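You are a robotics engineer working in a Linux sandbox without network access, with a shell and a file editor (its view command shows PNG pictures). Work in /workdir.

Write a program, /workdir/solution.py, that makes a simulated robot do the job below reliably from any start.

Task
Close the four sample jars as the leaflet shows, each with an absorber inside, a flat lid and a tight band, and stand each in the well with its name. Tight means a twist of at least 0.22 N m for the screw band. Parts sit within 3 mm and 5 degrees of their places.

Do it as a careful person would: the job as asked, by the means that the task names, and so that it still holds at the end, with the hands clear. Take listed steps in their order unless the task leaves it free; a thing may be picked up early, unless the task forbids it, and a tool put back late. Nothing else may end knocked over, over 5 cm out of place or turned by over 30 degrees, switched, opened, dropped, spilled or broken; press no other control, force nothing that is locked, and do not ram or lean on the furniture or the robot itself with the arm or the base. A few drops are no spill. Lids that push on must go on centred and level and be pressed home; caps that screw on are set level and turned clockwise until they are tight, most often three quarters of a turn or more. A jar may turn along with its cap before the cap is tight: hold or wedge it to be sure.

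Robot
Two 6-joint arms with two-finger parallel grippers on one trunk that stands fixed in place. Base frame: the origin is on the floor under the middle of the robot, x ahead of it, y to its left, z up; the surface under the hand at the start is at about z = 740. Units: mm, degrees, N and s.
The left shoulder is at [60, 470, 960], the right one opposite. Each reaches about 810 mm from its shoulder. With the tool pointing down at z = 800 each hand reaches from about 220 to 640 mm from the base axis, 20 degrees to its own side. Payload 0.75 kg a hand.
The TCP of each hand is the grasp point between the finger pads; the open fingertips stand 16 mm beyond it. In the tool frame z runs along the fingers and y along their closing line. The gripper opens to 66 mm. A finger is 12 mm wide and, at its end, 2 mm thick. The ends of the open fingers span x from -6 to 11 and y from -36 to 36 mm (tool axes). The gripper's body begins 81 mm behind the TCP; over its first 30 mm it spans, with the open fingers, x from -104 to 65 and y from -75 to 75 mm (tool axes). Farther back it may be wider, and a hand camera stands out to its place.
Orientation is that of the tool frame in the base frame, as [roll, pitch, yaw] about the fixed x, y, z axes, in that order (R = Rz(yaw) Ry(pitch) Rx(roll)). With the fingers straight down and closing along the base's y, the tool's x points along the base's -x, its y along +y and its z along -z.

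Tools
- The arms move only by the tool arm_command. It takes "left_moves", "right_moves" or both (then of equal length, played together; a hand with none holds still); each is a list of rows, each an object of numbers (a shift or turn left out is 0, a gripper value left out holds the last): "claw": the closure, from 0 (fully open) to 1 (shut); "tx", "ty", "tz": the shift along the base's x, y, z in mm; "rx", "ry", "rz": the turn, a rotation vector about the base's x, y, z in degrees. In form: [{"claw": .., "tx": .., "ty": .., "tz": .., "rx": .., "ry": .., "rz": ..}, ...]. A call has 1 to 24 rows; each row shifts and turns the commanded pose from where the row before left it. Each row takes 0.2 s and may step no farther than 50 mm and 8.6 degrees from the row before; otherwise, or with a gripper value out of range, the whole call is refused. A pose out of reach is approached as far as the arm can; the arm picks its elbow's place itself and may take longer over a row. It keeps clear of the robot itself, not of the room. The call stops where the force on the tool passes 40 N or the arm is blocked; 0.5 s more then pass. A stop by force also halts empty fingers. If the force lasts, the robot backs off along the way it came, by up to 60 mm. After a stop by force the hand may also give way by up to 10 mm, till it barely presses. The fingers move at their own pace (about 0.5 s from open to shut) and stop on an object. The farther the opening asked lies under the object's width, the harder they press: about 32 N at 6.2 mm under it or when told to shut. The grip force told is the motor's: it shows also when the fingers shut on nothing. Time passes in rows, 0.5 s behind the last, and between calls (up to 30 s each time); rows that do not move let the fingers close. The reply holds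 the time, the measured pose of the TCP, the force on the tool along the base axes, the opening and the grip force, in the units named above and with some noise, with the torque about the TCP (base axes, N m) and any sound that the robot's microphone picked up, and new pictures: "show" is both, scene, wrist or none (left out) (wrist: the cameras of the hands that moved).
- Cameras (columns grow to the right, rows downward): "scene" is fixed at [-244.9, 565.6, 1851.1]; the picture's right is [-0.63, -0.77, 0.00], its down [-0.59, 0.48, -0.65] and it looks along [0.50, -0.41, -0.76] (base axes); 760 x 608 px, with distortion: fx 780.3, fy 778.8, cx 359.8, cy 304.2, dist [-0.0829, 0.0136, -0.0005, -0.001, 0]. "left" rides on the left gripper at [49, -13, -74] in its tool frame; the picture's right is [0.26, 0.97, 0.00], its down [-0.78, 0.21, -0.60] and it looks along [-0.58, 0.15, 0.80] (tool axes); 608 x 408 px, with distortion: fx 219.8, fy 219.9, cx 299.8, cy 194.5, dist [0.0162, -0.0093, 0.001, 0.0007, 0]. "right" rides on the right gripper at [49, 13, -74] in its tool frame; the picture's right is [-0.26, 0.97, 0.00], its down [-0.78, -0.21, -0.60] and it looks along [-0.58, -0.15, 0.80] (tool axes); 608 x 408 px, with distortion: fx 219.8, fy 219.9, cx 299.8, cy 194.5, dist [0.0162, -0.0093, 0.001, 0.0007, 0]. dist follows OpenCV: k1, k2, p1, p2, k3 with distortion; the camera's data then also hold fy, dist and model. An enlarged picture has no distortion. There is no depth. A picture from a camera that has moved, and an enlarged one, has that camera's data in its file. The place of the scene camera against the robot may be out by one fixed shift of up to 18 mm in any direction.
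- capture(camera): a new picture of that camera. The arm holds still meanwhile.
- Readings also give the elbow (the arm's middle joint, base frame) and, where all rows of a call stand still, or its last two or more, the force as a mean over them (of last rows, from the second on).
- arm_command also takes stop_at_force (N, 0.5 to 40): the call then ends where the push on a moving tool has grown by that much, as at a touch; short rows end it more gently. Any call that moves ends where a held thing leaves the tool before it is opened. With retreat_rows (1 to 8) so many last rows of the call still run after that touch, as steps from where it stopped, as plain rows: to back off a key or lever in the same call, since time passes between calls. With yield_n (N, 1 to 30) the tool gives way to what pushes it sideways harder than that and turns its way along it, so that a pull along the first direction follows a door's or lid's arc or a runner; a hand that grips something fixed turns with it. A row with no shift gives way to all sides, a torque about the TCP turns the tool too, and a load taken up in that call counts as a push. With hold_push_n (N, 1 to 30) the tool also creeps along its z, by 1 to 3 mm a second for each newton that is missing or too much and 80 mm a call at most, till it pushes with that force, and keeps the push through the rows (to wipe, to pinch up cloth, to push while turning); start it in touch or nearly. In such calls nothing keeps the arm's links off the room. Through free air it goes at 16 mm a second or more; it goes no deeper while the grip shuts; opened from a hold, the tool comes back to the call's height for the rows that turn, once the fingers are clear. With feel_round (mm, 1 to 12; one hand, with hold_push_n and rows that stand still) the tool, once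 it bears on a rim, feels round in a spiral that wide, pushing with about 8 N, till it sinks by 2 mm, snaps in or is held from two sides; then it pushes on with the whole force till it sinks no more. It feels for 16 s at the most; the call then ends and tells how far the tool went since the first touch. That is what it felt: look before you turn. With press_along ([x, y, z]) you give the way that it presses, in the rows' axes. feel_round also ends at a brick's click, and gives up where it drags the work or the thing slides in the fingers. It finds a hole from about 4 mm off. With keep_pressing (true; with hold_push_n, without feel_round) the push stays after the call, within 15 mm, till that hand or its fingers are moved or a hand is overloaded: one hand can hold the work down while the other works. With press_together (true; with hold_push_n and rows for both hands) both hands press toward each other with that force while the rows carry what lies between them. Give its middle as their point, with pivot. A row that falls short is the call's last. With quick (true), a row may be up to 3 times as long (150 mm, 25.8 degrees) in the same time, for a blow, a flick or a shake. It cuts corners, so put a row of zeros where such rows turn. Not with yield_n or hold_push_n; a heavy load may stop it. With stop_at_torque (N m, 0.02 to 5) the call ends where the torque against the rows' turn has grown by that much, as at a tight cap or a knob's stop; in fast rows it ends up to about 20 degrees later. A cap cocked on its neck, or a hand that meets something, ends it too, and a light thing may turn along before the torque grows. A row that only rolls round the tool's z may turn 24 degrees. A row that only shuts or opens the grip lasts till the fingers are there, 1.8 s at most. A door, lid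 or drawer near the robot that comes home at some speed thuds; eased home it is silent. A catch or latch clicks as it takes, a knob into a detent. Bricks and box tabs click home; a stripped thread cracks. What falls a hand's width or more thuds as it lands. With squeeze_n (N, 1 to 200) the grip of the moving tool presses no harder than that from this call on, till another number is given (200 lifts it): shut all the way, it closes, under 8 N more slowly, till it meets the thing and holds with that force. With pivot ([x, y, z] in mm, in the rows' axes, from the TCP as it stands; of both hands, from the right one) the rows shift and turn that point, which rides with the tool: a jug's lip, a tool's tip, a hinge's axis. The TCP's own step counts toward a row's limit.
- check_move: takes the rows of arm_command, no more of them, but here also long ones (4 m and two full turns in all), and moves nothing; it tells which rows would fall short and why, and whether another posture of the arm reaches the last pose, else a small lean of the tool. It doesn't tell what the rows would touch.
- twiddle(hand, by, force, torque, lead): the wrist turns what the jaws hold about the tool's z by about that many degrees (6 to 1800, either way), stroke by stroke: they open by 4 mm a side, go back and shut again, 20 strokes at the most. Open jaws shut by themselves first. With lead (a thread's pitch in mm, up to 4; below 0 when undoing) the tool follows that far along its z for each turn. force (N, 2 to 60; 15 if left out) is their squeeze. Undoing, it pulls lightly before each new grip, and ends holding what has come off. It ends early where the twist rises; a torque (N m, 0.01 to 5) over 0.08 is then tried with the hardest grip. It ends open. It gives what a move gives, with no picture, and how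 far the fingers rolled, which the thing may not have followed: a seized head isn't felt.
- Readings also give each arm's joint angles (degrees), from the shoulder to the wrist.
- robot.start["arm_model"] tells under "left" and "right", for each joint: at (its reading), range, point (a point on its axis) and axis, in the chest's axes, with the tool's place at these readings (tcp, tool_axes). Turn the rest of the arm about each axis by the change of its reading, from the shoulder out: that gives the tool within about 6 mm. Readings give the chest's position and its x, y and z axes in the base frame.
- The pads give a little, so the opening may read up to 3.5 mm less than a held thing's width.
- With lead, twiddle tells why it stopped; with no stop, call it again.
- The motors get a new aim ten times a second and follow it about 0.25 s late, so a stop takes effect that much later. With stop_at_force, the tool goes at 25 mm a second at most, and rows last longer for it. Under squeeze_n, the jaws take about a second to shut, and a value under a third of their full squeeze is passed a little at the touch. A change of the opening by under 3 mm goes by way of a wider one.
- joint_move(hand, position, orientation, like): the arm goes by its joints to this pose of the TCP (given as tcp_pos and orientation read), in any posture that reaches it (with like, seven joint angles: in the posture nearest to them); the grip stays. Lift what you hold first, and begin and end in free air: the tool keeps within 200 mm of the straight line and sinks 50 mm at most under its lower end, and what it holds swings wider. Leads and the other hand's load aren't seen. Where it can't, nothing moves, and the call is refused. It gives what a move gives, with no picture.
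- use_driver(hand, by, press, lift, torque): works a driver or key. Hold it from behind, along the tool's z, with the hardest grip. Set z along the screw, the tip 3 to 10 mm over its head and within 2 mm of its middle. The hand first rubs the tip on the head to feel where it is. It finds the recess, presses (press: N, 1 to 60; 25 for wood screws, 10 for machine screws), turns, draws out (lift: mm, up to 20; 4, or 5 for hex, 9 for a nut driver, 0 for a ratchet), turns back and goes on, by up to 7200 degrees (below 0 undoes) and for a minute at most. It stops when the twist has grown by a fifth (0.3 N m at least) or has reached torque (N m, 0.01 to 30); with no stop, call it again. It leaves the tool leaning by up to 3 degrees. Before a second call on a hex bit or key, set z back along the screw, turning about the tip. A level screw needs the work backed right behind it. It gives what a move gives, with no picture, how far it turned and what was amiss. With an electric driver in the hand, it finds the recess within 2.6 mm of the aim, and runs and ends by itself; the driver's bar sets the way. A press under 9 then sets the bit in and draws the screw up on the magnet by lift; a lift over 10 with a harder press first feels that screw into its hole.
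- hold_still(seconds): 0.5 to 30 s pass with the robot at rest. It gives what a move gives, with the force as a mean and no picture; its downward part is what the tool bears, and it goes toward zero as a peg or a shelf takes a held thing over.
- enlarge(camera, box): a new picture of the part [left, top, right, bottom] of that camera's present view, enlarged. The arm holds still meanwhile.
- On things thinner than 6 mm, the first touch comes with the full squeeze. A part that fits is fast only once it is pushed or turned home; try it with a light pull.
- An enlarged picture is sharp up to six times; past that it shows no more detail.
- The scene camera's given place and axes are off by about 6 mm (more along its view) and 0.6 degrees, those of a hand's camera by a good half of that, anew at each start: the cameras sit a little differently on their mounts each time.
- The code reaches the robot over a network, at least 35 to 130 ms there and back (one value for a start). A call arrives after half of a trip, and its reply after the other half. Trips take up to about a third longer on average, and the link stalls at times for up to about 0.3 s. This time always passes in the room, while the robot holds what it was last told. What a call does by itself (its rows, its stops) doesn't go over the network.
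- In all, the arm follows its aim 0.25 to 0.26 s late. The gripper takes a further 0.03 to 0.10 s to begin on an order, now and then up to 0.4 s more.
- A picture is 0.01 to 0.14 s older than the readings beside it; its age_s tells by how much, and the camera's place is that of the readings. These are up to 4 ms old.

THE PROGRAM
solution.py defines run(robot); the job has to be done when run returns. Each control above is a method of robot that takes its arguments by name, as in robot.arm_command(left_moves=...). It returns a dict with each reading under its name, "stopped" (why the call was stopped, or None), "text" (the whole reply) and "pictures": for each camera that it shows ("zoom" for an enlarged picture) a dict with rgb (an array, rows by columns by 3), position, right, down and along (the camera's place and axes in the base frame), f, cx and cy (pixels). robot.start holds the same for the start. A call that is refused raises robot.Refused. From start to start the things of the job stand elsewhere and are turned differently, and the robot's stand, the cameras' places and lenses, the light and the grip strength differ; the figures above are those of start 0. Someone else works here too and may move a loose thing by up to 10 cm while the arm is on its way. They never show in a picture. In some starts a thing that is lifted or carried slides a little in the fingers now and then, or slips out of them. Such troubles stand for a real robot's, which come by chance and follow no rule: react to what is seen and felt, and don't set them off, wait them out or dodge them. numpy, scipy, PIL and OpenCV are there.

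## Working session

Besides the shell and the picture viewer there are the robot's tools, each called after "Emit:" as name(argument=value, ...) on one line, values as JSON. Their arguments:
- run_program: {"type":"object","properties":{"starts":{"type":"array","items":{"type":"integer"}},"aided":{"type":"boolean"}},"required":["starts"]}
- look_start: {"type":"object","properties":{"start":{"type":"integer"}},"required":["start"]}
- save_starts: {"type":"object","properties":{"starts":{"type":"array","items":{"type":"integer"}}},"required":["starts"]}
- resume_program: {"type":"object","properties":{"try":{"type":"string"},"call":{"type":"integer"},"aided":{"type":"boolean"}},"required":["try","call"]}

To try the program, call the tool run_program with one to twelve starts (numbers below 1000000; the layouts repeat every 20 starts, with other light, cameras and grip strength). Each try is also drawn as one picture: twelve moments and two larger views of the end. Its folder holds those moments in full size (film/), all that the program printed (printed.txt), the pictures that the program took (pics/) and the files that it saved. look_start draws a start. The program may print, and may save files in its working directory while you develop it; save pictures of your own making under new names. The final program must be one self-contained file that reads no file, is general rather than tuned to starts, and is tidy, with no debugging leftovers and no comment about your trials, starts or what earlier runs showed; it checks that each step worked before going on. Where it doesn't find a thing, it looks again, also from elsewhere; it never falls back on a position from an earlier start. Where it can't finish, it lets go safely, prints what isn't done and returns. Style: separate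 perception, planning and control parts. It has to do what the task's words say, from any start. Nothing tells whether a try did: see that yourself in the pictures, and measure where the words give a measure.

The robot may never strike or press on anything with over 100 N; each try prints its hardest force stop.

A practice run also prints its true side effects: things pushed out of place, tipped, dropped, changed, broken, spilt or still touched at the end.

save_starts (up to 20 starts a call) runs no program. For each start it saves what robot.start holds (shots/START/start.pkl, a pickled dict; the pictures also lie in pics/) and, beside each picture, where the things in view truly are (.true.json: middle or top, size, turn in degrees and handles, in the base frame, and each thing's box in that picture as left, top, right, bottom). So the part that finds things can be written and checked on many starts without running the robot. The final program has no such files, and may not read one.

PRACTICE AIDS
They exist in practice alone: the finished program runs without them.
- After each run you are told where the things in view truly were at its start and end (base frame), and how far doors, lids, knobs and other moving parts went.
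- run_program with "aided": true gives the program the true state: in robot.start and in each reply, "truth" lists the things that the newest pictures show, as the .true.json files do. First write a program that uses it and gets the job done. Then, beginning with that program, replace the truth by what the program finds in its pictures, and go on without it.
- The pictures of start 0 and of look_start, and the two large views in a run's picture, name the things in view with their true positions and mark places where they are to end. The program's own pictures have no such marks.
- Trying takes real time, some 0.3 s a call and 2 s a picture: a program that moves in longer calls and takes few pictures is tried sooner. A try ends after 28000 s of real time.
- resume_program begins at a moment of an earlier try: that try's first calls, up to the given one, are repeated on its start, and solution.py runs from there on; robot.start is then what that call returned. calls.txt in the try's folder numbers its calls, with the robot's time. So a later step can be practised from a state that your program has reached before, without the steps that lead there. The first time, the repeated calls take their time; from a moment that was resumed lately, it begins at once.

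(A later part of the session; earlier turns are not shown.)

Emit:
run_program(starts=[200,201,203,205,207,209,211,212,214,216,217,218])

```text
start 200: the program ran to its end; ended at 2271 s after 1349 calls; force stops 0; side effects: none; picture: runs/045_start200/film.png
truly, at the start (base frame, mm): jar holder middle [535.0, 75.0, 753.0], turned 96.0 degrees; tomato jar middle [360.0, 454.0, 777.0], turned 110.0 degrees; small absorber sachet middle [559.0, 396.0, 760.0], turned -90.0 degrees; flat lid middle [454.0, -150.0, 766.0], turned -89.0 degrees; spinach jar middle [343.0, 174.0, 778.0], turned -78.0 degrees; small absorber sachet middle [559.0, 340.0, 760.0], turned -90.0 degrees; flat lid middle [543.0, -148.0, 766.0], turned -89.0 degrees; pumpkin jar middle [474.0, 341.0, 784.0], turned 26.0 degrees; small absorber sachet middle [559.0, 284.0, 760.0], turned -90.0 degrees; flat lid middle [544.0, -237.0, 766.0], turned -89.0 degrees; beet jar middle [365.0, 347.0, 784.0], turned 176.0 degrees; small absorber sachet middle [559.0, 228.0, 760.0], turned -90.0 degrees; flat lid middle [545.0, -326.0, 766.0], turned -89.0 degrees; screw band middle [340.0, 67.0, 747.0], turned -33.0 degrees; screw band middle [428.0, -448.0, 747.0], turned 86.0 degrees; screw band middle [302.0, -384.0, 754.0], turned -71.0 degrees
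truly, at the end (base frame, mm): jar holder middle [522.0, 66.0, 753.0], turned 95.0 degrees; tomato jar middle [473.0, 17.0, 779.0], turned -86.0 degrees; flat lid middle [465.0, 107.0, 807.0], turned -100.0 degrees; spinach jar middle [465.0, 107.0, 779.0], turned -62.0 degrees; flat lid middle [553.0, 115.0, 807.0], turned 134.0 degrees; pumpkin jar middle [560.0, 23.0, 779.0], turned -20.0 degrees; flat lid middle [472.0, 18.0, 807.0], turned -105.0 degrees; beet jar middle [553.0, 115.0, 779.0], turned 26.0 degrees; flat lid middle [561.0, 23.0, 807.0], turned -61.0 degrees; screw band middle [553.0, 115.0, 805.0], turned 109.0 degrees; screw band middle [560.0, 23.0, 805.0], turned 48.0 degrees; screw band middle [473.0, 17.0, 805.0], turned 174.0 degrees; screw band middle [465.0, 107.0, 805.0], turned 138.0 degrees; jar board middle [458.0, 313.0, 747.0], turned -90.0 degrees; lid board middle [455.0, -239.0, 752.0], turned -89.0 degrees
All four jars are closed and stand in their wells.

start 201: the program ran to its end; ended at 2252 s after 1330 calls; force stops 0; side effects: none; picture: runs/045_start201/film.png
truly, at the start (base frame, mm): jar holder middle [411.0, 80.0, 753.0], turned 70.0 degrees; tomato jar middle [601.0, 176.0, 769.0], turned 54.0 degrees; small absorber sachet middle [592.0, 474.0, 760.0], turned -86.0 degrees; flat lid middle [514.0, -170.0, 766.0], turned -88.0 degrees; spinach jar middle [422.0, 321.0, 784.0], turned -116.0 degrees; small absorber sachet middle [596.0, 418.0, 760.0], turned -86.0 degrees; flat lid middle [603.0, -166.0, 766.0], turned -88.0 degrees; pumpkin jar middle [315.0, 340.0, 769.0], turned -98.0 degrees; small absorber sachet middle [600.0, 362.0, 760.0], turned -86.0 degrees; flat lid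 middle [606.0, -255.0, 766.0], turned -88.0 degrees; beet jar middle [474.0, 520.0, 778.0], turned 27.0 degrees; small absorber sachet middle [604.0, 306.0, 760.0], turned -86.0 degrees; flat lid middle [610.0, -344.0, 766.0], turned -88.0 degrees; screw band middle [536.0, -300.0, 762.0], turned 95.0 degrees; screw band middle [595.0, -425.0, 747.0], turned 131.0 degrees; screw band middle [389.0, -173.0, 762.0], turned -165.0 degrees
truly, at the end (base frame, mm): jar holder middle [401.0, 78.0, 753.0], turned 73.0 degrees; tomato jar middle [338.0, 49.0, 779.0], turned -48.0 degrees; flat lid middle [421.0, 23.0, 807.0], turned -105.0 degrees; spinach jar middle [365.0, 138.0, 779.0], turned 163.0 degrees; flat lid middle [449.0, 110.0, 807.0], turned -130.0 degrees; pumpkin jar middle [421.0, 23.0, 779.0], turned -174.0 degrees; flat lid middle [366.0, 138.0, 807.0], turned -123.0 degrees; beet jar middle [449.0, 110.0, 779.0], turned -146.0 degrees; flat lid middle [339.0, 49.0, 807.0], turned -134.0 degrees; screw band middle [365.0, 138.0, 805.0], turned 129.0 degrees; screw band middle [449.0, 110.0, 805.0], turned -142.0 degrees; screw band middle [421.0, 23.0, 805.0], turned 158.0 degrees; screw band middle [338.0, 49.0, 805.0], turned -102.0 degrees; jar board middle [497.0, 383.0, 747.0], turned -86.0 degrees; lid board middle [517.0, -259.0, 752.0], turned -88.0 degrees
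Setback: the jar is no longer where it was.
Setback: no band sits level on the pumpkin jar.
All four jars are closed and stand in their wells.

start 203: the program ran to its end; ended at 2689 s after 1515 calls; force stops 0; side effects: none; picture: runs/045_start203/film.png
truly, at the start (base frame, mm): jar holder middle [554.0, 82.0, 753.0], turned -13.0 degrees; tomato jar middle [341.0, 83.0, 769.0], turned 166.0 degrees; small absorber sachet middle [620.0, 426.0, 760.0], turned -88.0 degrees; flat lid middle [492.0, -163.0, 766.0], turned -99.0 degrees; spinach jar middle [371.0, 282.0, 778.0], turned -109.0 degrees; small absorber sachet middle [622.0, 370.0, 760.0], turned -88.0 degrees; flat lid middle [580.0, -177.0, 766.0], turned -99.0 degrees; pumpkin jar middle [568.0, 250.0, 784.0], turned -116.0 degrees; small absorber sachet middle [623.0, 314.0, 760.0], turned -88.0 degrees; flat lid middle [566.0, -265.0, 766.0], turned -99.0 degrees; beet jar middle [614.0, 529.0, 769.0], turned 12.0 degrees; small absorber sachet middle [625.0, 258.0, 760.0], turned -88.0 degrees; flat lid middle [552.0, -353.0, 766.0], turned -99.0 degrees; screw band middle [366.0, -44.0, 747.0], turned 100.0 degrees; screw band middle [379.0, -155.0, 762.0], turned -49.0 degrees; screw band middle [321.0, -348.0, 756.0], turned 85.0 degrees
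truly, at the end (base frame, mm): jar holder middle [544.0, 63.0, 753.0], turned -15.0 degrees; tomato jar middle [511.0, 125.0, 779.0], turned 136.0 degrees; flat lid middle [578.0, 17.0, 807.0], turned -105.0 degrees; spinach jar middle [600.0, 102.0, 779.0], turned -175.0 degrees; flat lid middle [600.0, 102.0, 807.0], turned -58.0 degrees; pumpkin jar middle [489.0, 40.0, 779.0], turned 173.0 degrees; flat lid middle [512.0, 124.0, 807.0], turned -145.0 degrees; beet jar middle [578.0, 16.0, 779.0], turned -69.0 degrees; flat lid middle [490.0, 41.0, 807.0], turned -96.0 degrees; screw band middle [600.0, 102.0, 805.0], turned 148.0 degrees; screw band middle [578.0, 16.0, 805.0], turned -30.0 degrees; screw band middle [489.0, 40.0, 805.0], turned 174.0 degrees; screw band middle [511.0, 125.0, 805.0], turned -40.0 degrees; jar board middle [521.0, 339.0, 747.0], turned -89.0 degrees; lid board middle [478.0, -251.0, 752.0], turned -99.0 degrees
Setback: the pumpkin jar is not ready for its band.
Setback: the pumpkin jar is not ready for its band.
Setback: the pumpkin jar is not ready for its band.
All four jars are closed and stand in their wells.

start 205: the program ran to its end; ended at 2251 s after 1291 calls; force stops 0; side effects: none; picture: runs/045_start205/film.png
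truly, at the start (base frame, mm): jar holder middle [536.0, 60.0, 753.0], turned -82.0 degrees; tomato jar middle [324.0, 123.0, 769.0], turned 172.0 degrees; small absorber sachet middle [590.0, 441.0, 760.0], turned -100.0 degrees; flat lid middle [486.0, -136.0, 766.0], turned -90.0 degrees; spinach jar middle [399.0, 238.0, 769.0], turned 176.0 degrees; small absorber sachet middle [581.0, 386.0, 760.0], turned -100.0 degrees; flat lid middle [575.0, -136.0, 766.0], turned -90.0 degrees; pumpkin jar middle [655.0, 409.0, 769.0], turned -81.0 degrees; small absorber sachet middle [571.0, 331.0, 760.0], turned -100.0 degrees; flat lid middle [575.0, -225.0, 766.0], turned -90.0 degrees; beet jar middle [365.0, 442.0, 784.0], turned 47.0 degrees; small absorber sachet middle [561.0, 276.0, 760.0], turned -100.0 degrees; flat lid middle [575.0, -314.0, 766.0], turned -90.0 degrees; screw band middle [394.0, -409.0, 747.0], turned -101.0 degrees; screw band middle [342.0, -16.0, 747.0], turned 148.0 degrees; screw band middle [309.0, -214.0, 747.0], turned -8.0 degrees
truly, at the end (base frame, mm): jar holder middle [522.0, 54.0, 753.0], turned -84.0 degrees; tomato jar middle [568.0, 105.0, 779.0], turned 158.0 degrees; flat lid middle [578.0, 13.0, 807.0], turned -98.0 degrees; spinach jar middle [577.0, 13.0, 779.0], turned 138.0 degrees; flat lid middle [568.0, 106.0, 807.0], turned -103.0 degrees; pumpkin jar middle [480.0, 96.0, 779.0], turned -146.0 degrees; flat lid middle [481.0, 97.0, 807.0], turned -68.0 degrees; beet jar middle [489.0, 4.0, 779.0], turned -91.0 degrees; flat lid middle [490.0, 5.0, 807.0], turned -120.0 degrees; screw band middle [577.0, 13.0, 805.0], turned -162.0 degrees; screw band middle [568.0, 105.0, 805.0], turned 50.0 degrees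; screw band middle [489.0, 4.0, 805.0], turned -59.0 degrees; screw band middle [480.0, 96.0, 805.0], turned 2.0 degrees; jar board middle [477.0, 376.0, 747.0], turned -100.0 degrees; lid board middle [486.0, -225.0, 752.0], turned -90.0 degrees
All four jars are closed and stand in their wells.

start 207: the program ran to its end; ended at 2214 s after 1290 calls; force stops 0; side effects: none; picture: runs/045_start207/film.png
truly, at the start (base frame, mm): jar holder middle [483.0, 78.0, 753.0], turned -171.0 degrees; tomato jar middle [442.0, 497.0, 769.0], turned 153.0 degrees; small absorber sachet middle [563.0, 416.0, 760.0], turned -92.0 degrees; flat lid middle [520.0, -147.0, 766.0], turned -112.0 degrees; spinach jar middle [304.0, 452.0, 776.0], turned 113.0 degrees; small absorber sachet middle [561.0, 361.0, 760.0], turned -92.0 degrees; flat lid middle [603.0, -179.0, 766.0], turned -112.0 degrees; pumpkin jar middle [351.0, 299.0, 784.0], turned -57.0 degrees; small absorber sachet middle [559.0, 305.0, 760.0], turned -92.0 degrees; flat lid middle [570.0, -262.0, 766.0], turned -112.0 degrees; beet jar middle [585.0, 534.0, 769.0], turned 146.0 degrees; small absorber sachet middle [557.0, 249.0, 760.0], turned -92.0 degrees; flat lid middle [537.0, -345.0, 766.0], turned -112.0 degrees; screw band middle [319.0, 59.0, 747.0], turned -129.0 degrees; screw band middle [323.0, -351.0, 747.0], turned -165.0 degrees; screw band middle [436.0, -325.0, 762.0], turned 7.0 degrees
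truly, at the end (base frame, mm): jar holder middle [469.0, 76.0, 753.0], turned -172.0 degrees; tomato jar middle [521.0, 30.0, 779.0], turned 109.0 degrees; flat lid middle [418.0, 105.0, 807.0], turned -101.0 degrees; spinach jar middle [430.0, 19.0, 779.0], turned 84.0 degrees; flat lid middle [509.0, 118.0, 807.0], turned -142.0 degrees; pumpkin jar middle [509.0, 118.0, 779.0], turned -100.0 degrees; flat lid middle [521.0, 30.0, 807.0], turned -110.0 degrees; beet jar middle [418.0, 105.0, 779.0], turned 67.0 degrees; flat lid middle [430.0, 18.0, 807.0], turned -98.0 degrees; screw band middle [509.0, 118.0, 805.0], turned 105.0 degrees; screw band middle [521.0, 30.0, 805.0], turned 115.0 degrees; screw band middle [430.0, 19.0, 805.0], turned 1.0 degrees; screw band middle [418.0, 105.0, 805.0], turned -55.0 degrees; jar board middle [460.0, 336.0, 747.0], turned -92.0 degrees; lid board middle [487.0, -229.0, 752.0], turned -112.0 degrees
Setback: the band is no longer where it was.
All four jars are closed and stand in their wells.

start 209: the program ran to its end; ended at 2207 s after 1331 calls; force stops 0; side effects: none; picture: runs/045_start209/film.png
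truly, at the start (base frame, mm): jar holder middle [553.0, 84.0, 753.0], turned 0.0 degrees; tomato jar middle [377.0, 4.0, 769.0], turned -53.0 degrees; small absorber sachet middle [560.0, 471.0, 760.0], turned -91.0 degrees; flat lid middle [462.0, -172.0, 766.0], turned -85.0 degrees; spinach jar middle [472.0, 351.0, 784.0], turned -66.0 degrees; small absorber sachet middle [559.0, 415.0, 760.0], turned -91.0 degrees; flat lid middle [551.0, -164.0, 766.0], turned -85.0 degrees; pumpkin jar middle [616.0, 505.0, 777.0], turned -178.0 degrees; small absorber sachet middle [558.0, 359.0, 760.0], turned -91.0 degrees; flat lid middle [559.0, -252.0, 766.0], turned -85.0 degrees; beet jar middle [370.0, 301.0, 784.0], turned -35.0 degrees; small absorber sachet middle [557.0, 303.0, 760.0], turned -91.0 degrees; flat lid middle [567.0, -341.0, 766.0], turned -85.0 degrees; screw band middle [686.0, -239.0, 747.0], turned 156.0 degrees; screw band middle [309.0, -271.0, 755.0], turned -150.0 degrees; screw band middle [431.0, -308.0, 762.0], turned 58.0 degrees
truly, at the end (base frame, mm): jar holder middle [537.0, 72.0, 753.0], turned -1.0 degrees; tomato jar middle [491.0, 124.0, 779.0], turned -73.0 degrees; flat lid middle [490.0, 37.0, 807.0], turned -109.0 degrees; spinach jar middle [583.0, 123.0, 779.0], turned -132.0 degrees; flat lid middle [583.0, 123.0, 807.0], turned -46.0 degrees; pumpkin jar middle [490.0, 37.0, 779.0], turned 28.0 degrees; flat lid middle [490.0, 124.0, 807.0], turned -32.0 degrees; beet jar middle [582.0, 35.0, 779.0], turned -103.0 degrees; flat lid middle [581.0, 36.0, 807.0], turned -76.0 degrees; screw band middle [491.0, 124.0, 805.0], turned 167.0 degrees; screw band middle [583.0, 123.0, 805.0], turned 42.0 degrees; screw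 band middle [490.0, 37.0, 805.0], turned 44.0 degrees; screw band middle [582.0, 35.0, 805.0], turned -161.0 degrees; jar board middle [458.0, 389.0, 747.0], turned -91.0 degrees; lid board middle [470.0, -260.0, 752.0], turned -85.0 degrees
Setback: the jar is no longer where it was.
All four jars are closed and stand in their wells.

start 211: the program ran to its end; ended at 2047 s after 1197 calls; force stops 0; side effects: none; picture: runs/045_start211/film.png
truly, at the start (base frame, mm): jar holder middle [422.0, 33.0, 753.0], turned 111.0 degrees; tomato jar middle [661.0, 365.0, 777.0], turned 79.0 degrees; small absorber sachet middle [605.0, 410.0, 760.0], turned -94.0 degrees; flat lid middle [495.0, -189.0, 766.0], turned -96.0 degrees; spinach jar middle [442.0, 356.0, 784.0], turned -43.0 degrees; small absorber sachet middle [601.0, 354.0, 760.0], turned -94.0 degrees; flat lid middle [584.0, -198.0, 766.0], turned -96.0 degrees; pumpkin jar middle [403.0, 259.0, 784.0], turned 73.0 degrees; small absorber sachet middle [597.0, 298.0, 760.0], turned -94.0 degrees; flat lid middle [575.0, -287.0, 766.0], turned -96.0 degrees; beet jar middle [599.0, 481.0, 769.0], turned -133.0 degrees; small absorber sachet middle [593.0, 242.0, 760.0], turned -94.0 degrees; flat lid middle [566.0, -375.0, 766.0], turned -96.0 degrees; screw band middle [368.0, -142.0, 757.0], turned 100.0 degrees; screw band middle [424.0, -276.0, 762.0], turned 108.0 degrees; screw band middle [314.0, -281.0, 747.0], turned 20.0 degrees
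truly, at the end (base frame, mm): jar holder middle [405.0, 30.0, 753.0], turned 110.0 degrees; tomato jar middle [372.0, -30.0, 779.0], turned -61.0 degrees; flat lid middle [340.0, 56.0, 807.0], turned -68.0 degrees; spinach jar middle [340.0, 56.0, 779.0], turned -119.0 degrees; flat lid middle [423.0, 86.0, 807.0], turned -38.0 degrees; pumpkin jar middle [455.0, 1.0, 779.0], turned 40.0 degrees; flat lid middle [455.0, 0.0, 807.0], turned -72.0 degrees; beet jar middle [422.0, 87.0, 779.0], turned 164.0 degrees; flat lid middle [372.0, -30.0, 807.0], turned -71.0 degrees; screw band middle [455.0, 1.0, 805.0], turned -2.0 degrees; screw band middle [422.0, 87.0, 805.0], turned -157.0 degrees; screw band middle [372.0, -30.0, 805.0], turned 24.0 degrees; screw band middle [340.0, 56.0, 805.0], turned -125.0 degrees; jar board middle [499.0, 333.0, 747.0], turned -94.0 degrees; lid board middle [486.0, -278.0, 752.0], turned -96.0 degrees
All four jars are closed and stand in their wells.

start 212: the program ran to its end; ended at 2038 s after 1236 calls; force stops 0; side effects: none; picture: runs/045_start212/film.png
truly, at the start (base frame, mm): jar holder middle [420.0, 35.0, 753.0], turned 93.0 degrees; tomato jar middle [399.0, 178.0, 776.0], turned -22.0 degrees; small absorber sachet middle [474.0, 423.0, 760.0], turned -80.0 degrees; flat lid middle [401.0, -173.0, 766.0], turned -86.0 degrees; spinach jar middle [303.0, 320.0, 784.0], turned -133.0 degrees; small absorber sachet middle [483.0, 368.0, 760.0], turned -80.0 degrees; flat lid middle [490.0, -166.0, 766.0], turned -86.0 degrees; pumpkin jar middle [240.0, 58.0, 769.0], turned -78.0 degrees; small absorber sachet middle [493.0, 313.0, 760.0], turned -80.0 degrees; flat lid middle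 [497.0, -255.0, 766.0], turned -86.0 degrees; beet jar middle [285.0, 213.0, 784.0], turned 41.0 degrees; small absorber sachet middle [502.0, 258.0, 760.0], turned -80.0 degrees; flat lid middle [504.0, -343.0, 766.0], turned -86.0 degrees; screw band middle [409.0, -243.0, 762.0], turned -89.0 degrees; screw band middle [291.0, -303.0, 762.0], turned 116.0 degrees; screw band middle [428.0, -373.0, 762.0], turned 23.0 degrees
truly, at the end (base frame, mm): jar holder middle [420.0, 45.0, 753.0], turned 93.0 degrees; tomato jar middle [370.0, -3.0, 779.0], turned -35.0 degrees; flat lid middle [370.0, -2.0, 807.0], turned -99.0 degrees; spinach jar middle [366.0, 89.0, 779.0], turned 168.0 degrees; flat lid middle [453.0, 94.0, 807.0], turned -131.0 degrees; pumpkin jar middle [458.0, 1.0, 779.0], turned -161.0 degrees; flat lid middle [365.0, 89.0, 807.0], turned -115.0 degrees; beet jar middle [453.0, 93.0, 779.0], turned 25.0 degrees; flat lid middle [458.0, 1.0, 807.0], turned -96.0 degrees; screw band middle [366.0, 89.0, 805.0], turned -141.0 degrees; screw band middle [370.0, -3.0, 805.0], turned 36.0 degrees; screw band middle [458.0, 1.0, 805.0], turned -22.0 degrees; screw band middle [453.0, 93.0, 805.0], turned 131.0 degrees; jar board middle [389.0, 324.0, 747.0], turned -80.0 degrees; lid board middle [408.0, -262.0, 752.0], turned -86.0 degrees
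All four jars are closed and stand in their wells.

start 214: the program ran to its end; ended at 2274 s after 1338 calls; force stops 0; side effects: none; picture: runs/045_start214/film.png
truly, at the start (base frame, mm): jar holder middle [497.0, 82.0, 753.0], turned -97.0 degrees; tomato jar middle [505.0, 357.0, 784.0], turned 2.0 degrees; small absorber sachet middle [605.0, 429.0, 760.0], turned -88.0 degrees; flat lid middle [449.0, -164.0, 766.0], turned -74.0 degrees; spinach jar middle [501.0, 431.0, 784.0], turned 8.0 degrees; small absorber sachet middle [607.0, 373.0, 760.0], turned -88.0 degrees; flat lid middle [535.0, -139.0, 766.0], turned -74.0 degrees; pumpkin jar middle [341.0, 119.0, 769.0], turned 88.0 degrees; small absorber sachet middle [609.0, 317.0, 760.0], turned -88.0 degrees; flat lid middle [559.0, -225.0, 766.0], turned -74.0 degrees; beet jar middle [410.0, 423.0, 784.0], turned 40.0 degrees; small absorber sachet middle [611.0, 261.0, 760.0], turned -88.0 degrees; flat lid middle [583.0, -311.0, 766.0], turned -74.0 degrees; screw band middle [353.0, -388.0, 756.0], turned 32.0 degrees; screw band middle [329.0, -18.0, 747.0], turned 133.0 degrees; screw band middle [337.0, -289.0, 759.0], turned -23.0 degrees
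truly, at the end (base frame, mm): jar holder middle [484.0, 73.0, 753.0], turned -98.0 degrees; tomato jar middle [541.0, 112.0, 779.0], turned -44.0 degrees; flat lid middle [441.0, 33.0, 807.0], turned -93.0 degrees; spinach jar middle [528.0, 21.0, 779.0], turned -1.0 degrees; flat lid middle [541.0, 113.0, 807.0], turned -121.0 degrees; pumpkin jar middle [454.0, 123.0, 779.0], turned 57.0 degrees; flat lid middle [455.0, 124.0, 807.0], turned -123.0 degrees; beet jar middle [441.0, 33.0, 779.0], turned -55.0 degrees; flat lid middle [528.0, 20.0, 807.0], turned -52.0 degrees; screw band middle [441.0, 33.0, 805.0], turned 140.0 degrees; screw band middle [541.0, 112.0, 805.0], turned 22.0 degrees; screw band middle [454.0, 123.0, 805.0], turned 165.0 degrees; screw band middle [528.0, 21.0, 805.0], turned 151.0 degrees; jar board middle [508.0, 341.0, 747.0], turned -88.0 degrees; lid board middle [473.0, -249.0, 752.0], turned -74.0 degrees
All four jars are closed and stand in their wells.

start 216: the program ran to its end; ended at 2153 s after 1271 calls; force stops 0; side effects: none; picture: runs/045_start216/film.png
truly, at the start (base frame, mm): jar holder middle [507.0, 38.0, 753.0], turned -91.0 degrees; tomato jar middle [431.0, 208.0, 776.0], turned 158.0 degrees; small absorber sachet middle [586.0, 439.0, 760.0], turned -90.0 degrees; flat lid middle [443.0, -166.0, 766.0], turned -75.0 degrees; spinach jar middle [511.0, 497.0, 777.0], turned -140.0 degrees; small absorber sachet middle [586.0, 383.0, 760.0], turned -90.0 degrees; flat lid middle [529.0, -143.0, 766.0], turned -75.0 degrees; pumpkin jar middle [669.0, 380.0, 769.0], turned -60.0 degrees; small absorber sachet middle [586.0, 327.0, 760.0], turned -90.0 degrees; flat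 lid middle [553.0, -228.0, 766.0], turned -75.0 degrees; beet jar middle [308.0, 423.0, 769.0], turned -168.0 degrees; small absorber sachet middle [586.0, 271.0, 760.0], turned -90.0 degrees; flat lid middle [577.0, -314.0, 766.0], turned -75.0 degrees; screw band middle [347.0, -258.0, 762.0], turned -86.0 degrees; screw band middle [317.0, -114.0, 747.0], turned -40.0 degrees; screw band middle [320.0, -365.0, 747.0], turned 38.0 degrees
truly, at the end (base frame, mm): jar holder middle [498.0, 48.0, 753.0], turned -92.0 degrees; tomato jar middle [551.0, 93.0, 779.0], turned 155.0 degrees; flat lid middle [461.0, 4.0, 807.0], turned 120.0 degrees; spinach jar middle [548.0, 1.0, 779.0], turned 62.0 degrees; flat lid middle [550.0, 93.0, 807.0], turned -135.0 degrees; pumpkin jar middle [463.0, 94.0, 779.0], turned -98.0 degrees; flat lid middle [462.0, 94.0, 807.0], turned -97.0 degrees; beet jar middle [460.0, 4.0, 779.0], turned -35.0 degrees; flat lid middle [548.0, 1.0, 807.0], turned -44.0 degrees; screw band middle [460.0, 4.0, 805.0], turned 177.0 degrees; screw band middle [463.0, 94.0, 805.0], turned -128.0 degrees; screw band middle [548.0, 1.0, 805.0], turned -104.0 degrees; screw band middle [551.0, 93.0, 805.0], turned 129.0 degrees; jar board middle [486.0, 355.0, 747.0], turned -90.0 degrees; lid board middle [467.0, -252.0, 752.0], turned -75.0 degrees
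All four jars are closed and stand in their wells.

start 217: the program ran to its end; ended at 2300 s after 1319 calls; force stops 0; side effects: none; picture: runs/045_start217/film.png
truly, at the start (base frame, mm): jar holder middle [509.0, 33.0, 753.0], turned -87.0 degrees; tomato jar middle [542.0, 318.0, 784.0], turned 126.0 degrees; small absorber sachet middle [621.0, 456.0, 760.0], turned -90.0 degrees; flat lid middle [450.0, -136.0, 766.0], turned -85.0 degrees; spinach jar middle [678.0, 423.0, 777.0], turned -81.0 degrees; small absorber sachet middle [621.0, 400.0, 760.0], turned -90.0 degrees; flat lid middle [539.0, -128.0, 766.0], turned -85.0 degrees; pumpkin jar middle [468.0, 447.0, 784.0], turned 91.0 degrees; small absorber sachet middle [622.0, 344.0, 760.0], turned -90.0 degrees; flat lid middle [547.0, -216.0, 766.0], turned -85.0 degrees; beet jar middle [323.0, 129.0, 769.0], turned 12.0 degrees; small absorber sachet middle [622.0, 288.0, 760.0], turned -90.0 degrees; flat lid middle [555.0, -305.0, 766.0], turned -85.0 degrees; screw band middle [323.0, 27.0, 747.0], turned 26.0 degrees; screw band middle [329.0, -275.0, 762.0], turned -156.0 degrees; screw band middle [339.0, -94.0, 760.0], turned -51.0 degrees
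truly, at the end (base frame, mm): jar holder middle [499.0, 38.0, 753.0], turned -86.0 degrees; tomato jar middle [548.0, 88.0, 779.0], turned 81.0 degrees; flat lid middle [465.0, -9.0, 807.0], turned -93.0 degrees; spinach jar middle [553.0, -4.0, 779.0], turned -33.0 degrees; flat lid middle [547.0, 88.0, 807.0], turned -106.0 degrees; pumpkin jar middle [459.0, 82.0, 779.0], turned 35.0 degrees; flat lid middle [460.0, 81.0, 807.0], turned -71.0 degrees; beet jar middle [465.0, -10.0, 779.0], turned -31.0 degrees; flat lid middle [552.0, -4.0, 807.0], turned -66.0 degrees; screw band middle [548.0, 88.0, 805.0], turned -100.0 degrees; screw band middle [553.0, -4.0, 805.0], turned 126.0 degrees; screw band middle [465.0, -10.0, 805.0], turned -119.0 degrees; screw band middle [459.0, 82.0, 805.0], turned -12.0 degrees; jar board middle [521.0, 371.0, 747.0], turned -89.0 degrees; lid board middle [459.0, -224.0, 752.0], turned -85.0 degrees
Setback: the left arm stopped: stopped in row 6 (left hand): the held thing left the tool; the commanded pose is now the measured one.
All four jars are closed and stand in their wells.

start 218: the program ran to its end; ended at 1928 s after 1041 calls; force stops 0; side effects: none; picture: runs/045_start218/film.png
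truly, at the start (base frame, mm): jar holder middle [496.0, 18.0, 753.0], turned 8.0 degrees; tomato jar middle [485.0, 498.0, 769.0], turned 47.0 degrees; small absorber sachet middle [493.0, 421.0, 760.0], turned -77.0 degrees; flat lid middle [432.0, -203.0, 766.0], turned -100.0 degrees; spinach jar middle [314.0, 148.0, 777.0], turned -130.0 degrees; small absorber sachet middle [506.0, 367.0, 760.0], turned -77.0 degrees; flat lid middle [519.0, -218.0, 766.0], turned -100.0 degrees; pumpkin jar middle [334.0, -10.0, 769.0], turned -99.0 degrees; small absorber sachet middle [518.0, 312.0, 760.0], turned -77.0 degrees; flat lid middle [504.0, -306.0, 766.0], turned -100.0 degrees; beet jar middle [395.0, 361.0, 784.0], turned -52.0 degrees; small absorber sachet middle [530.0, 258.0, 760.0], turned -77.0 degrees; flat lid middle [488.0, -394.0, 766.0], turned -100.0 degrees; screw band middle [345.0, -157.0, 762.0], turned 34.0 degrees; screw band middle [299.0, -268.0, 762.0], turned 153.0 degrees; screw band middle [289.0, -382.0, 762.0], turned 171.0 degrees
truly, at the end (base frame, mm): jar holder middle [481.0, 11.0, 753.0], turned 9.0 degrees; tomato jar middle [427.0, 55.0, 779.0], turned -42.0 degrees; flat lid middle [432.0, -203.0, 766.0], turned -100.0 degrees; spinach jar middle [517.0, 70.0, 779.0], turned -122.0 degrees; flat lid middle [519.0, -218.0, 766.0], turned -100.0 degrees; pumpkin jar middle [441.0, -31.0, 779.0], turned -132.0 degrees; small absorber sachet middle [445.0, -25.0, 787.0], turned 128.0 degrees; flat lid middle [427.0, 56.0, 807.0], turned -100.0 degrees; beet jar middle [531.0, -16.0, 779.0], turned -82.0 degrees; small absorber sachet middle [525.0, -18.0, 787.0], turned -58.0 degrees; flat lid middle [517.0, 71.0,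 807.0], turned -172.0 degrees; screw band middle [345.0, -157.0, 762.0], turned 34.0 degrees; screw band middle [427.0, 55.0, 805.0], turned 72.0 degrees; screw band middle [289.0, -382.0, 762.0], turned 171.0 degrees; screw band middle [517.0, 70.0, 805.0], turned 79.0 degrees; jar board middle [414.0, 317.0, 747.0], turned -77.0 degrees
Setback: the jar is no longer where it was.
Setback: the lid is no longer where it was.
Setback: the lid is no longer where it was.
Setback: the lid is no longer where it was.
Setback: no lid is to be had.
Setback: no lid is to be had.
Not done: the beet jar has no lid; the pumpkin jar has no lid.
```

```bash
cd /workdir && ls runs/045_start218 runs/045_start218/film; ls runs/045_start218/pics | wc -l; ls runs/045_start218/pics | tail -60; tail -5 runs/045_start218/calls.txt
```

```text
runs/045_start218:
calls.txt
film
film.png
pics
printed.txt
solution.py

runs/045_start218/film:
00_0s.png
01_64s.png
02_104s.png
03_191s.png
04_302s.png
05_463s.png
06_640s.png
07_881s.png
08_1087s.png
09_1348s.png
10_1575s.png
11_1928s.png
458
773_zoom.json
773_zoom.png
796_zoom.json
796_zoom.png
797_right.json
797_right.png
800_zoom.json
800_zoom.png
801_zoom.json
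801_zoom.png
809_zoom.json
809_zoom.png
810_right.json
810_right.png
812_zoom.json
812_zoom.png
813_right.json
813_right.png
815_zoom.json
815_zoom.png
817_zoom.json
817_zoom.png
820_zoom.json
820_zoom.png
843_zoom.json
843_zoom.png
844_right.json
844_right.png
847_zoom.json
847_zoom.png
848_zoom.json
848_zoom.png
863_zoom.json
863_zoom.png
864_right.json
864_right.png
867_left.json
867_left.png
869_zoom.json
869_zoom.png
870_left.json
870_left.png
874_zoom.json
874_zoom.png
901_zoom.json
901_zoom.png
926_zoom.json
926_zoom.png
949_zoom.json
949_zoom.png
969_zoom.json
969_zoom.png
972_zoom.json
972_zoom.png
973_left.json
973_left.png
977_zoom.json
977_zoom.png
997_zoom.json
997_zoom.png
1037 1918.5 s arm_command
1038 1921.9 s arm_command
1039 1922.0 s capture
1040 1926.5 s arm_command
1041 1928.0 s arm_command
```

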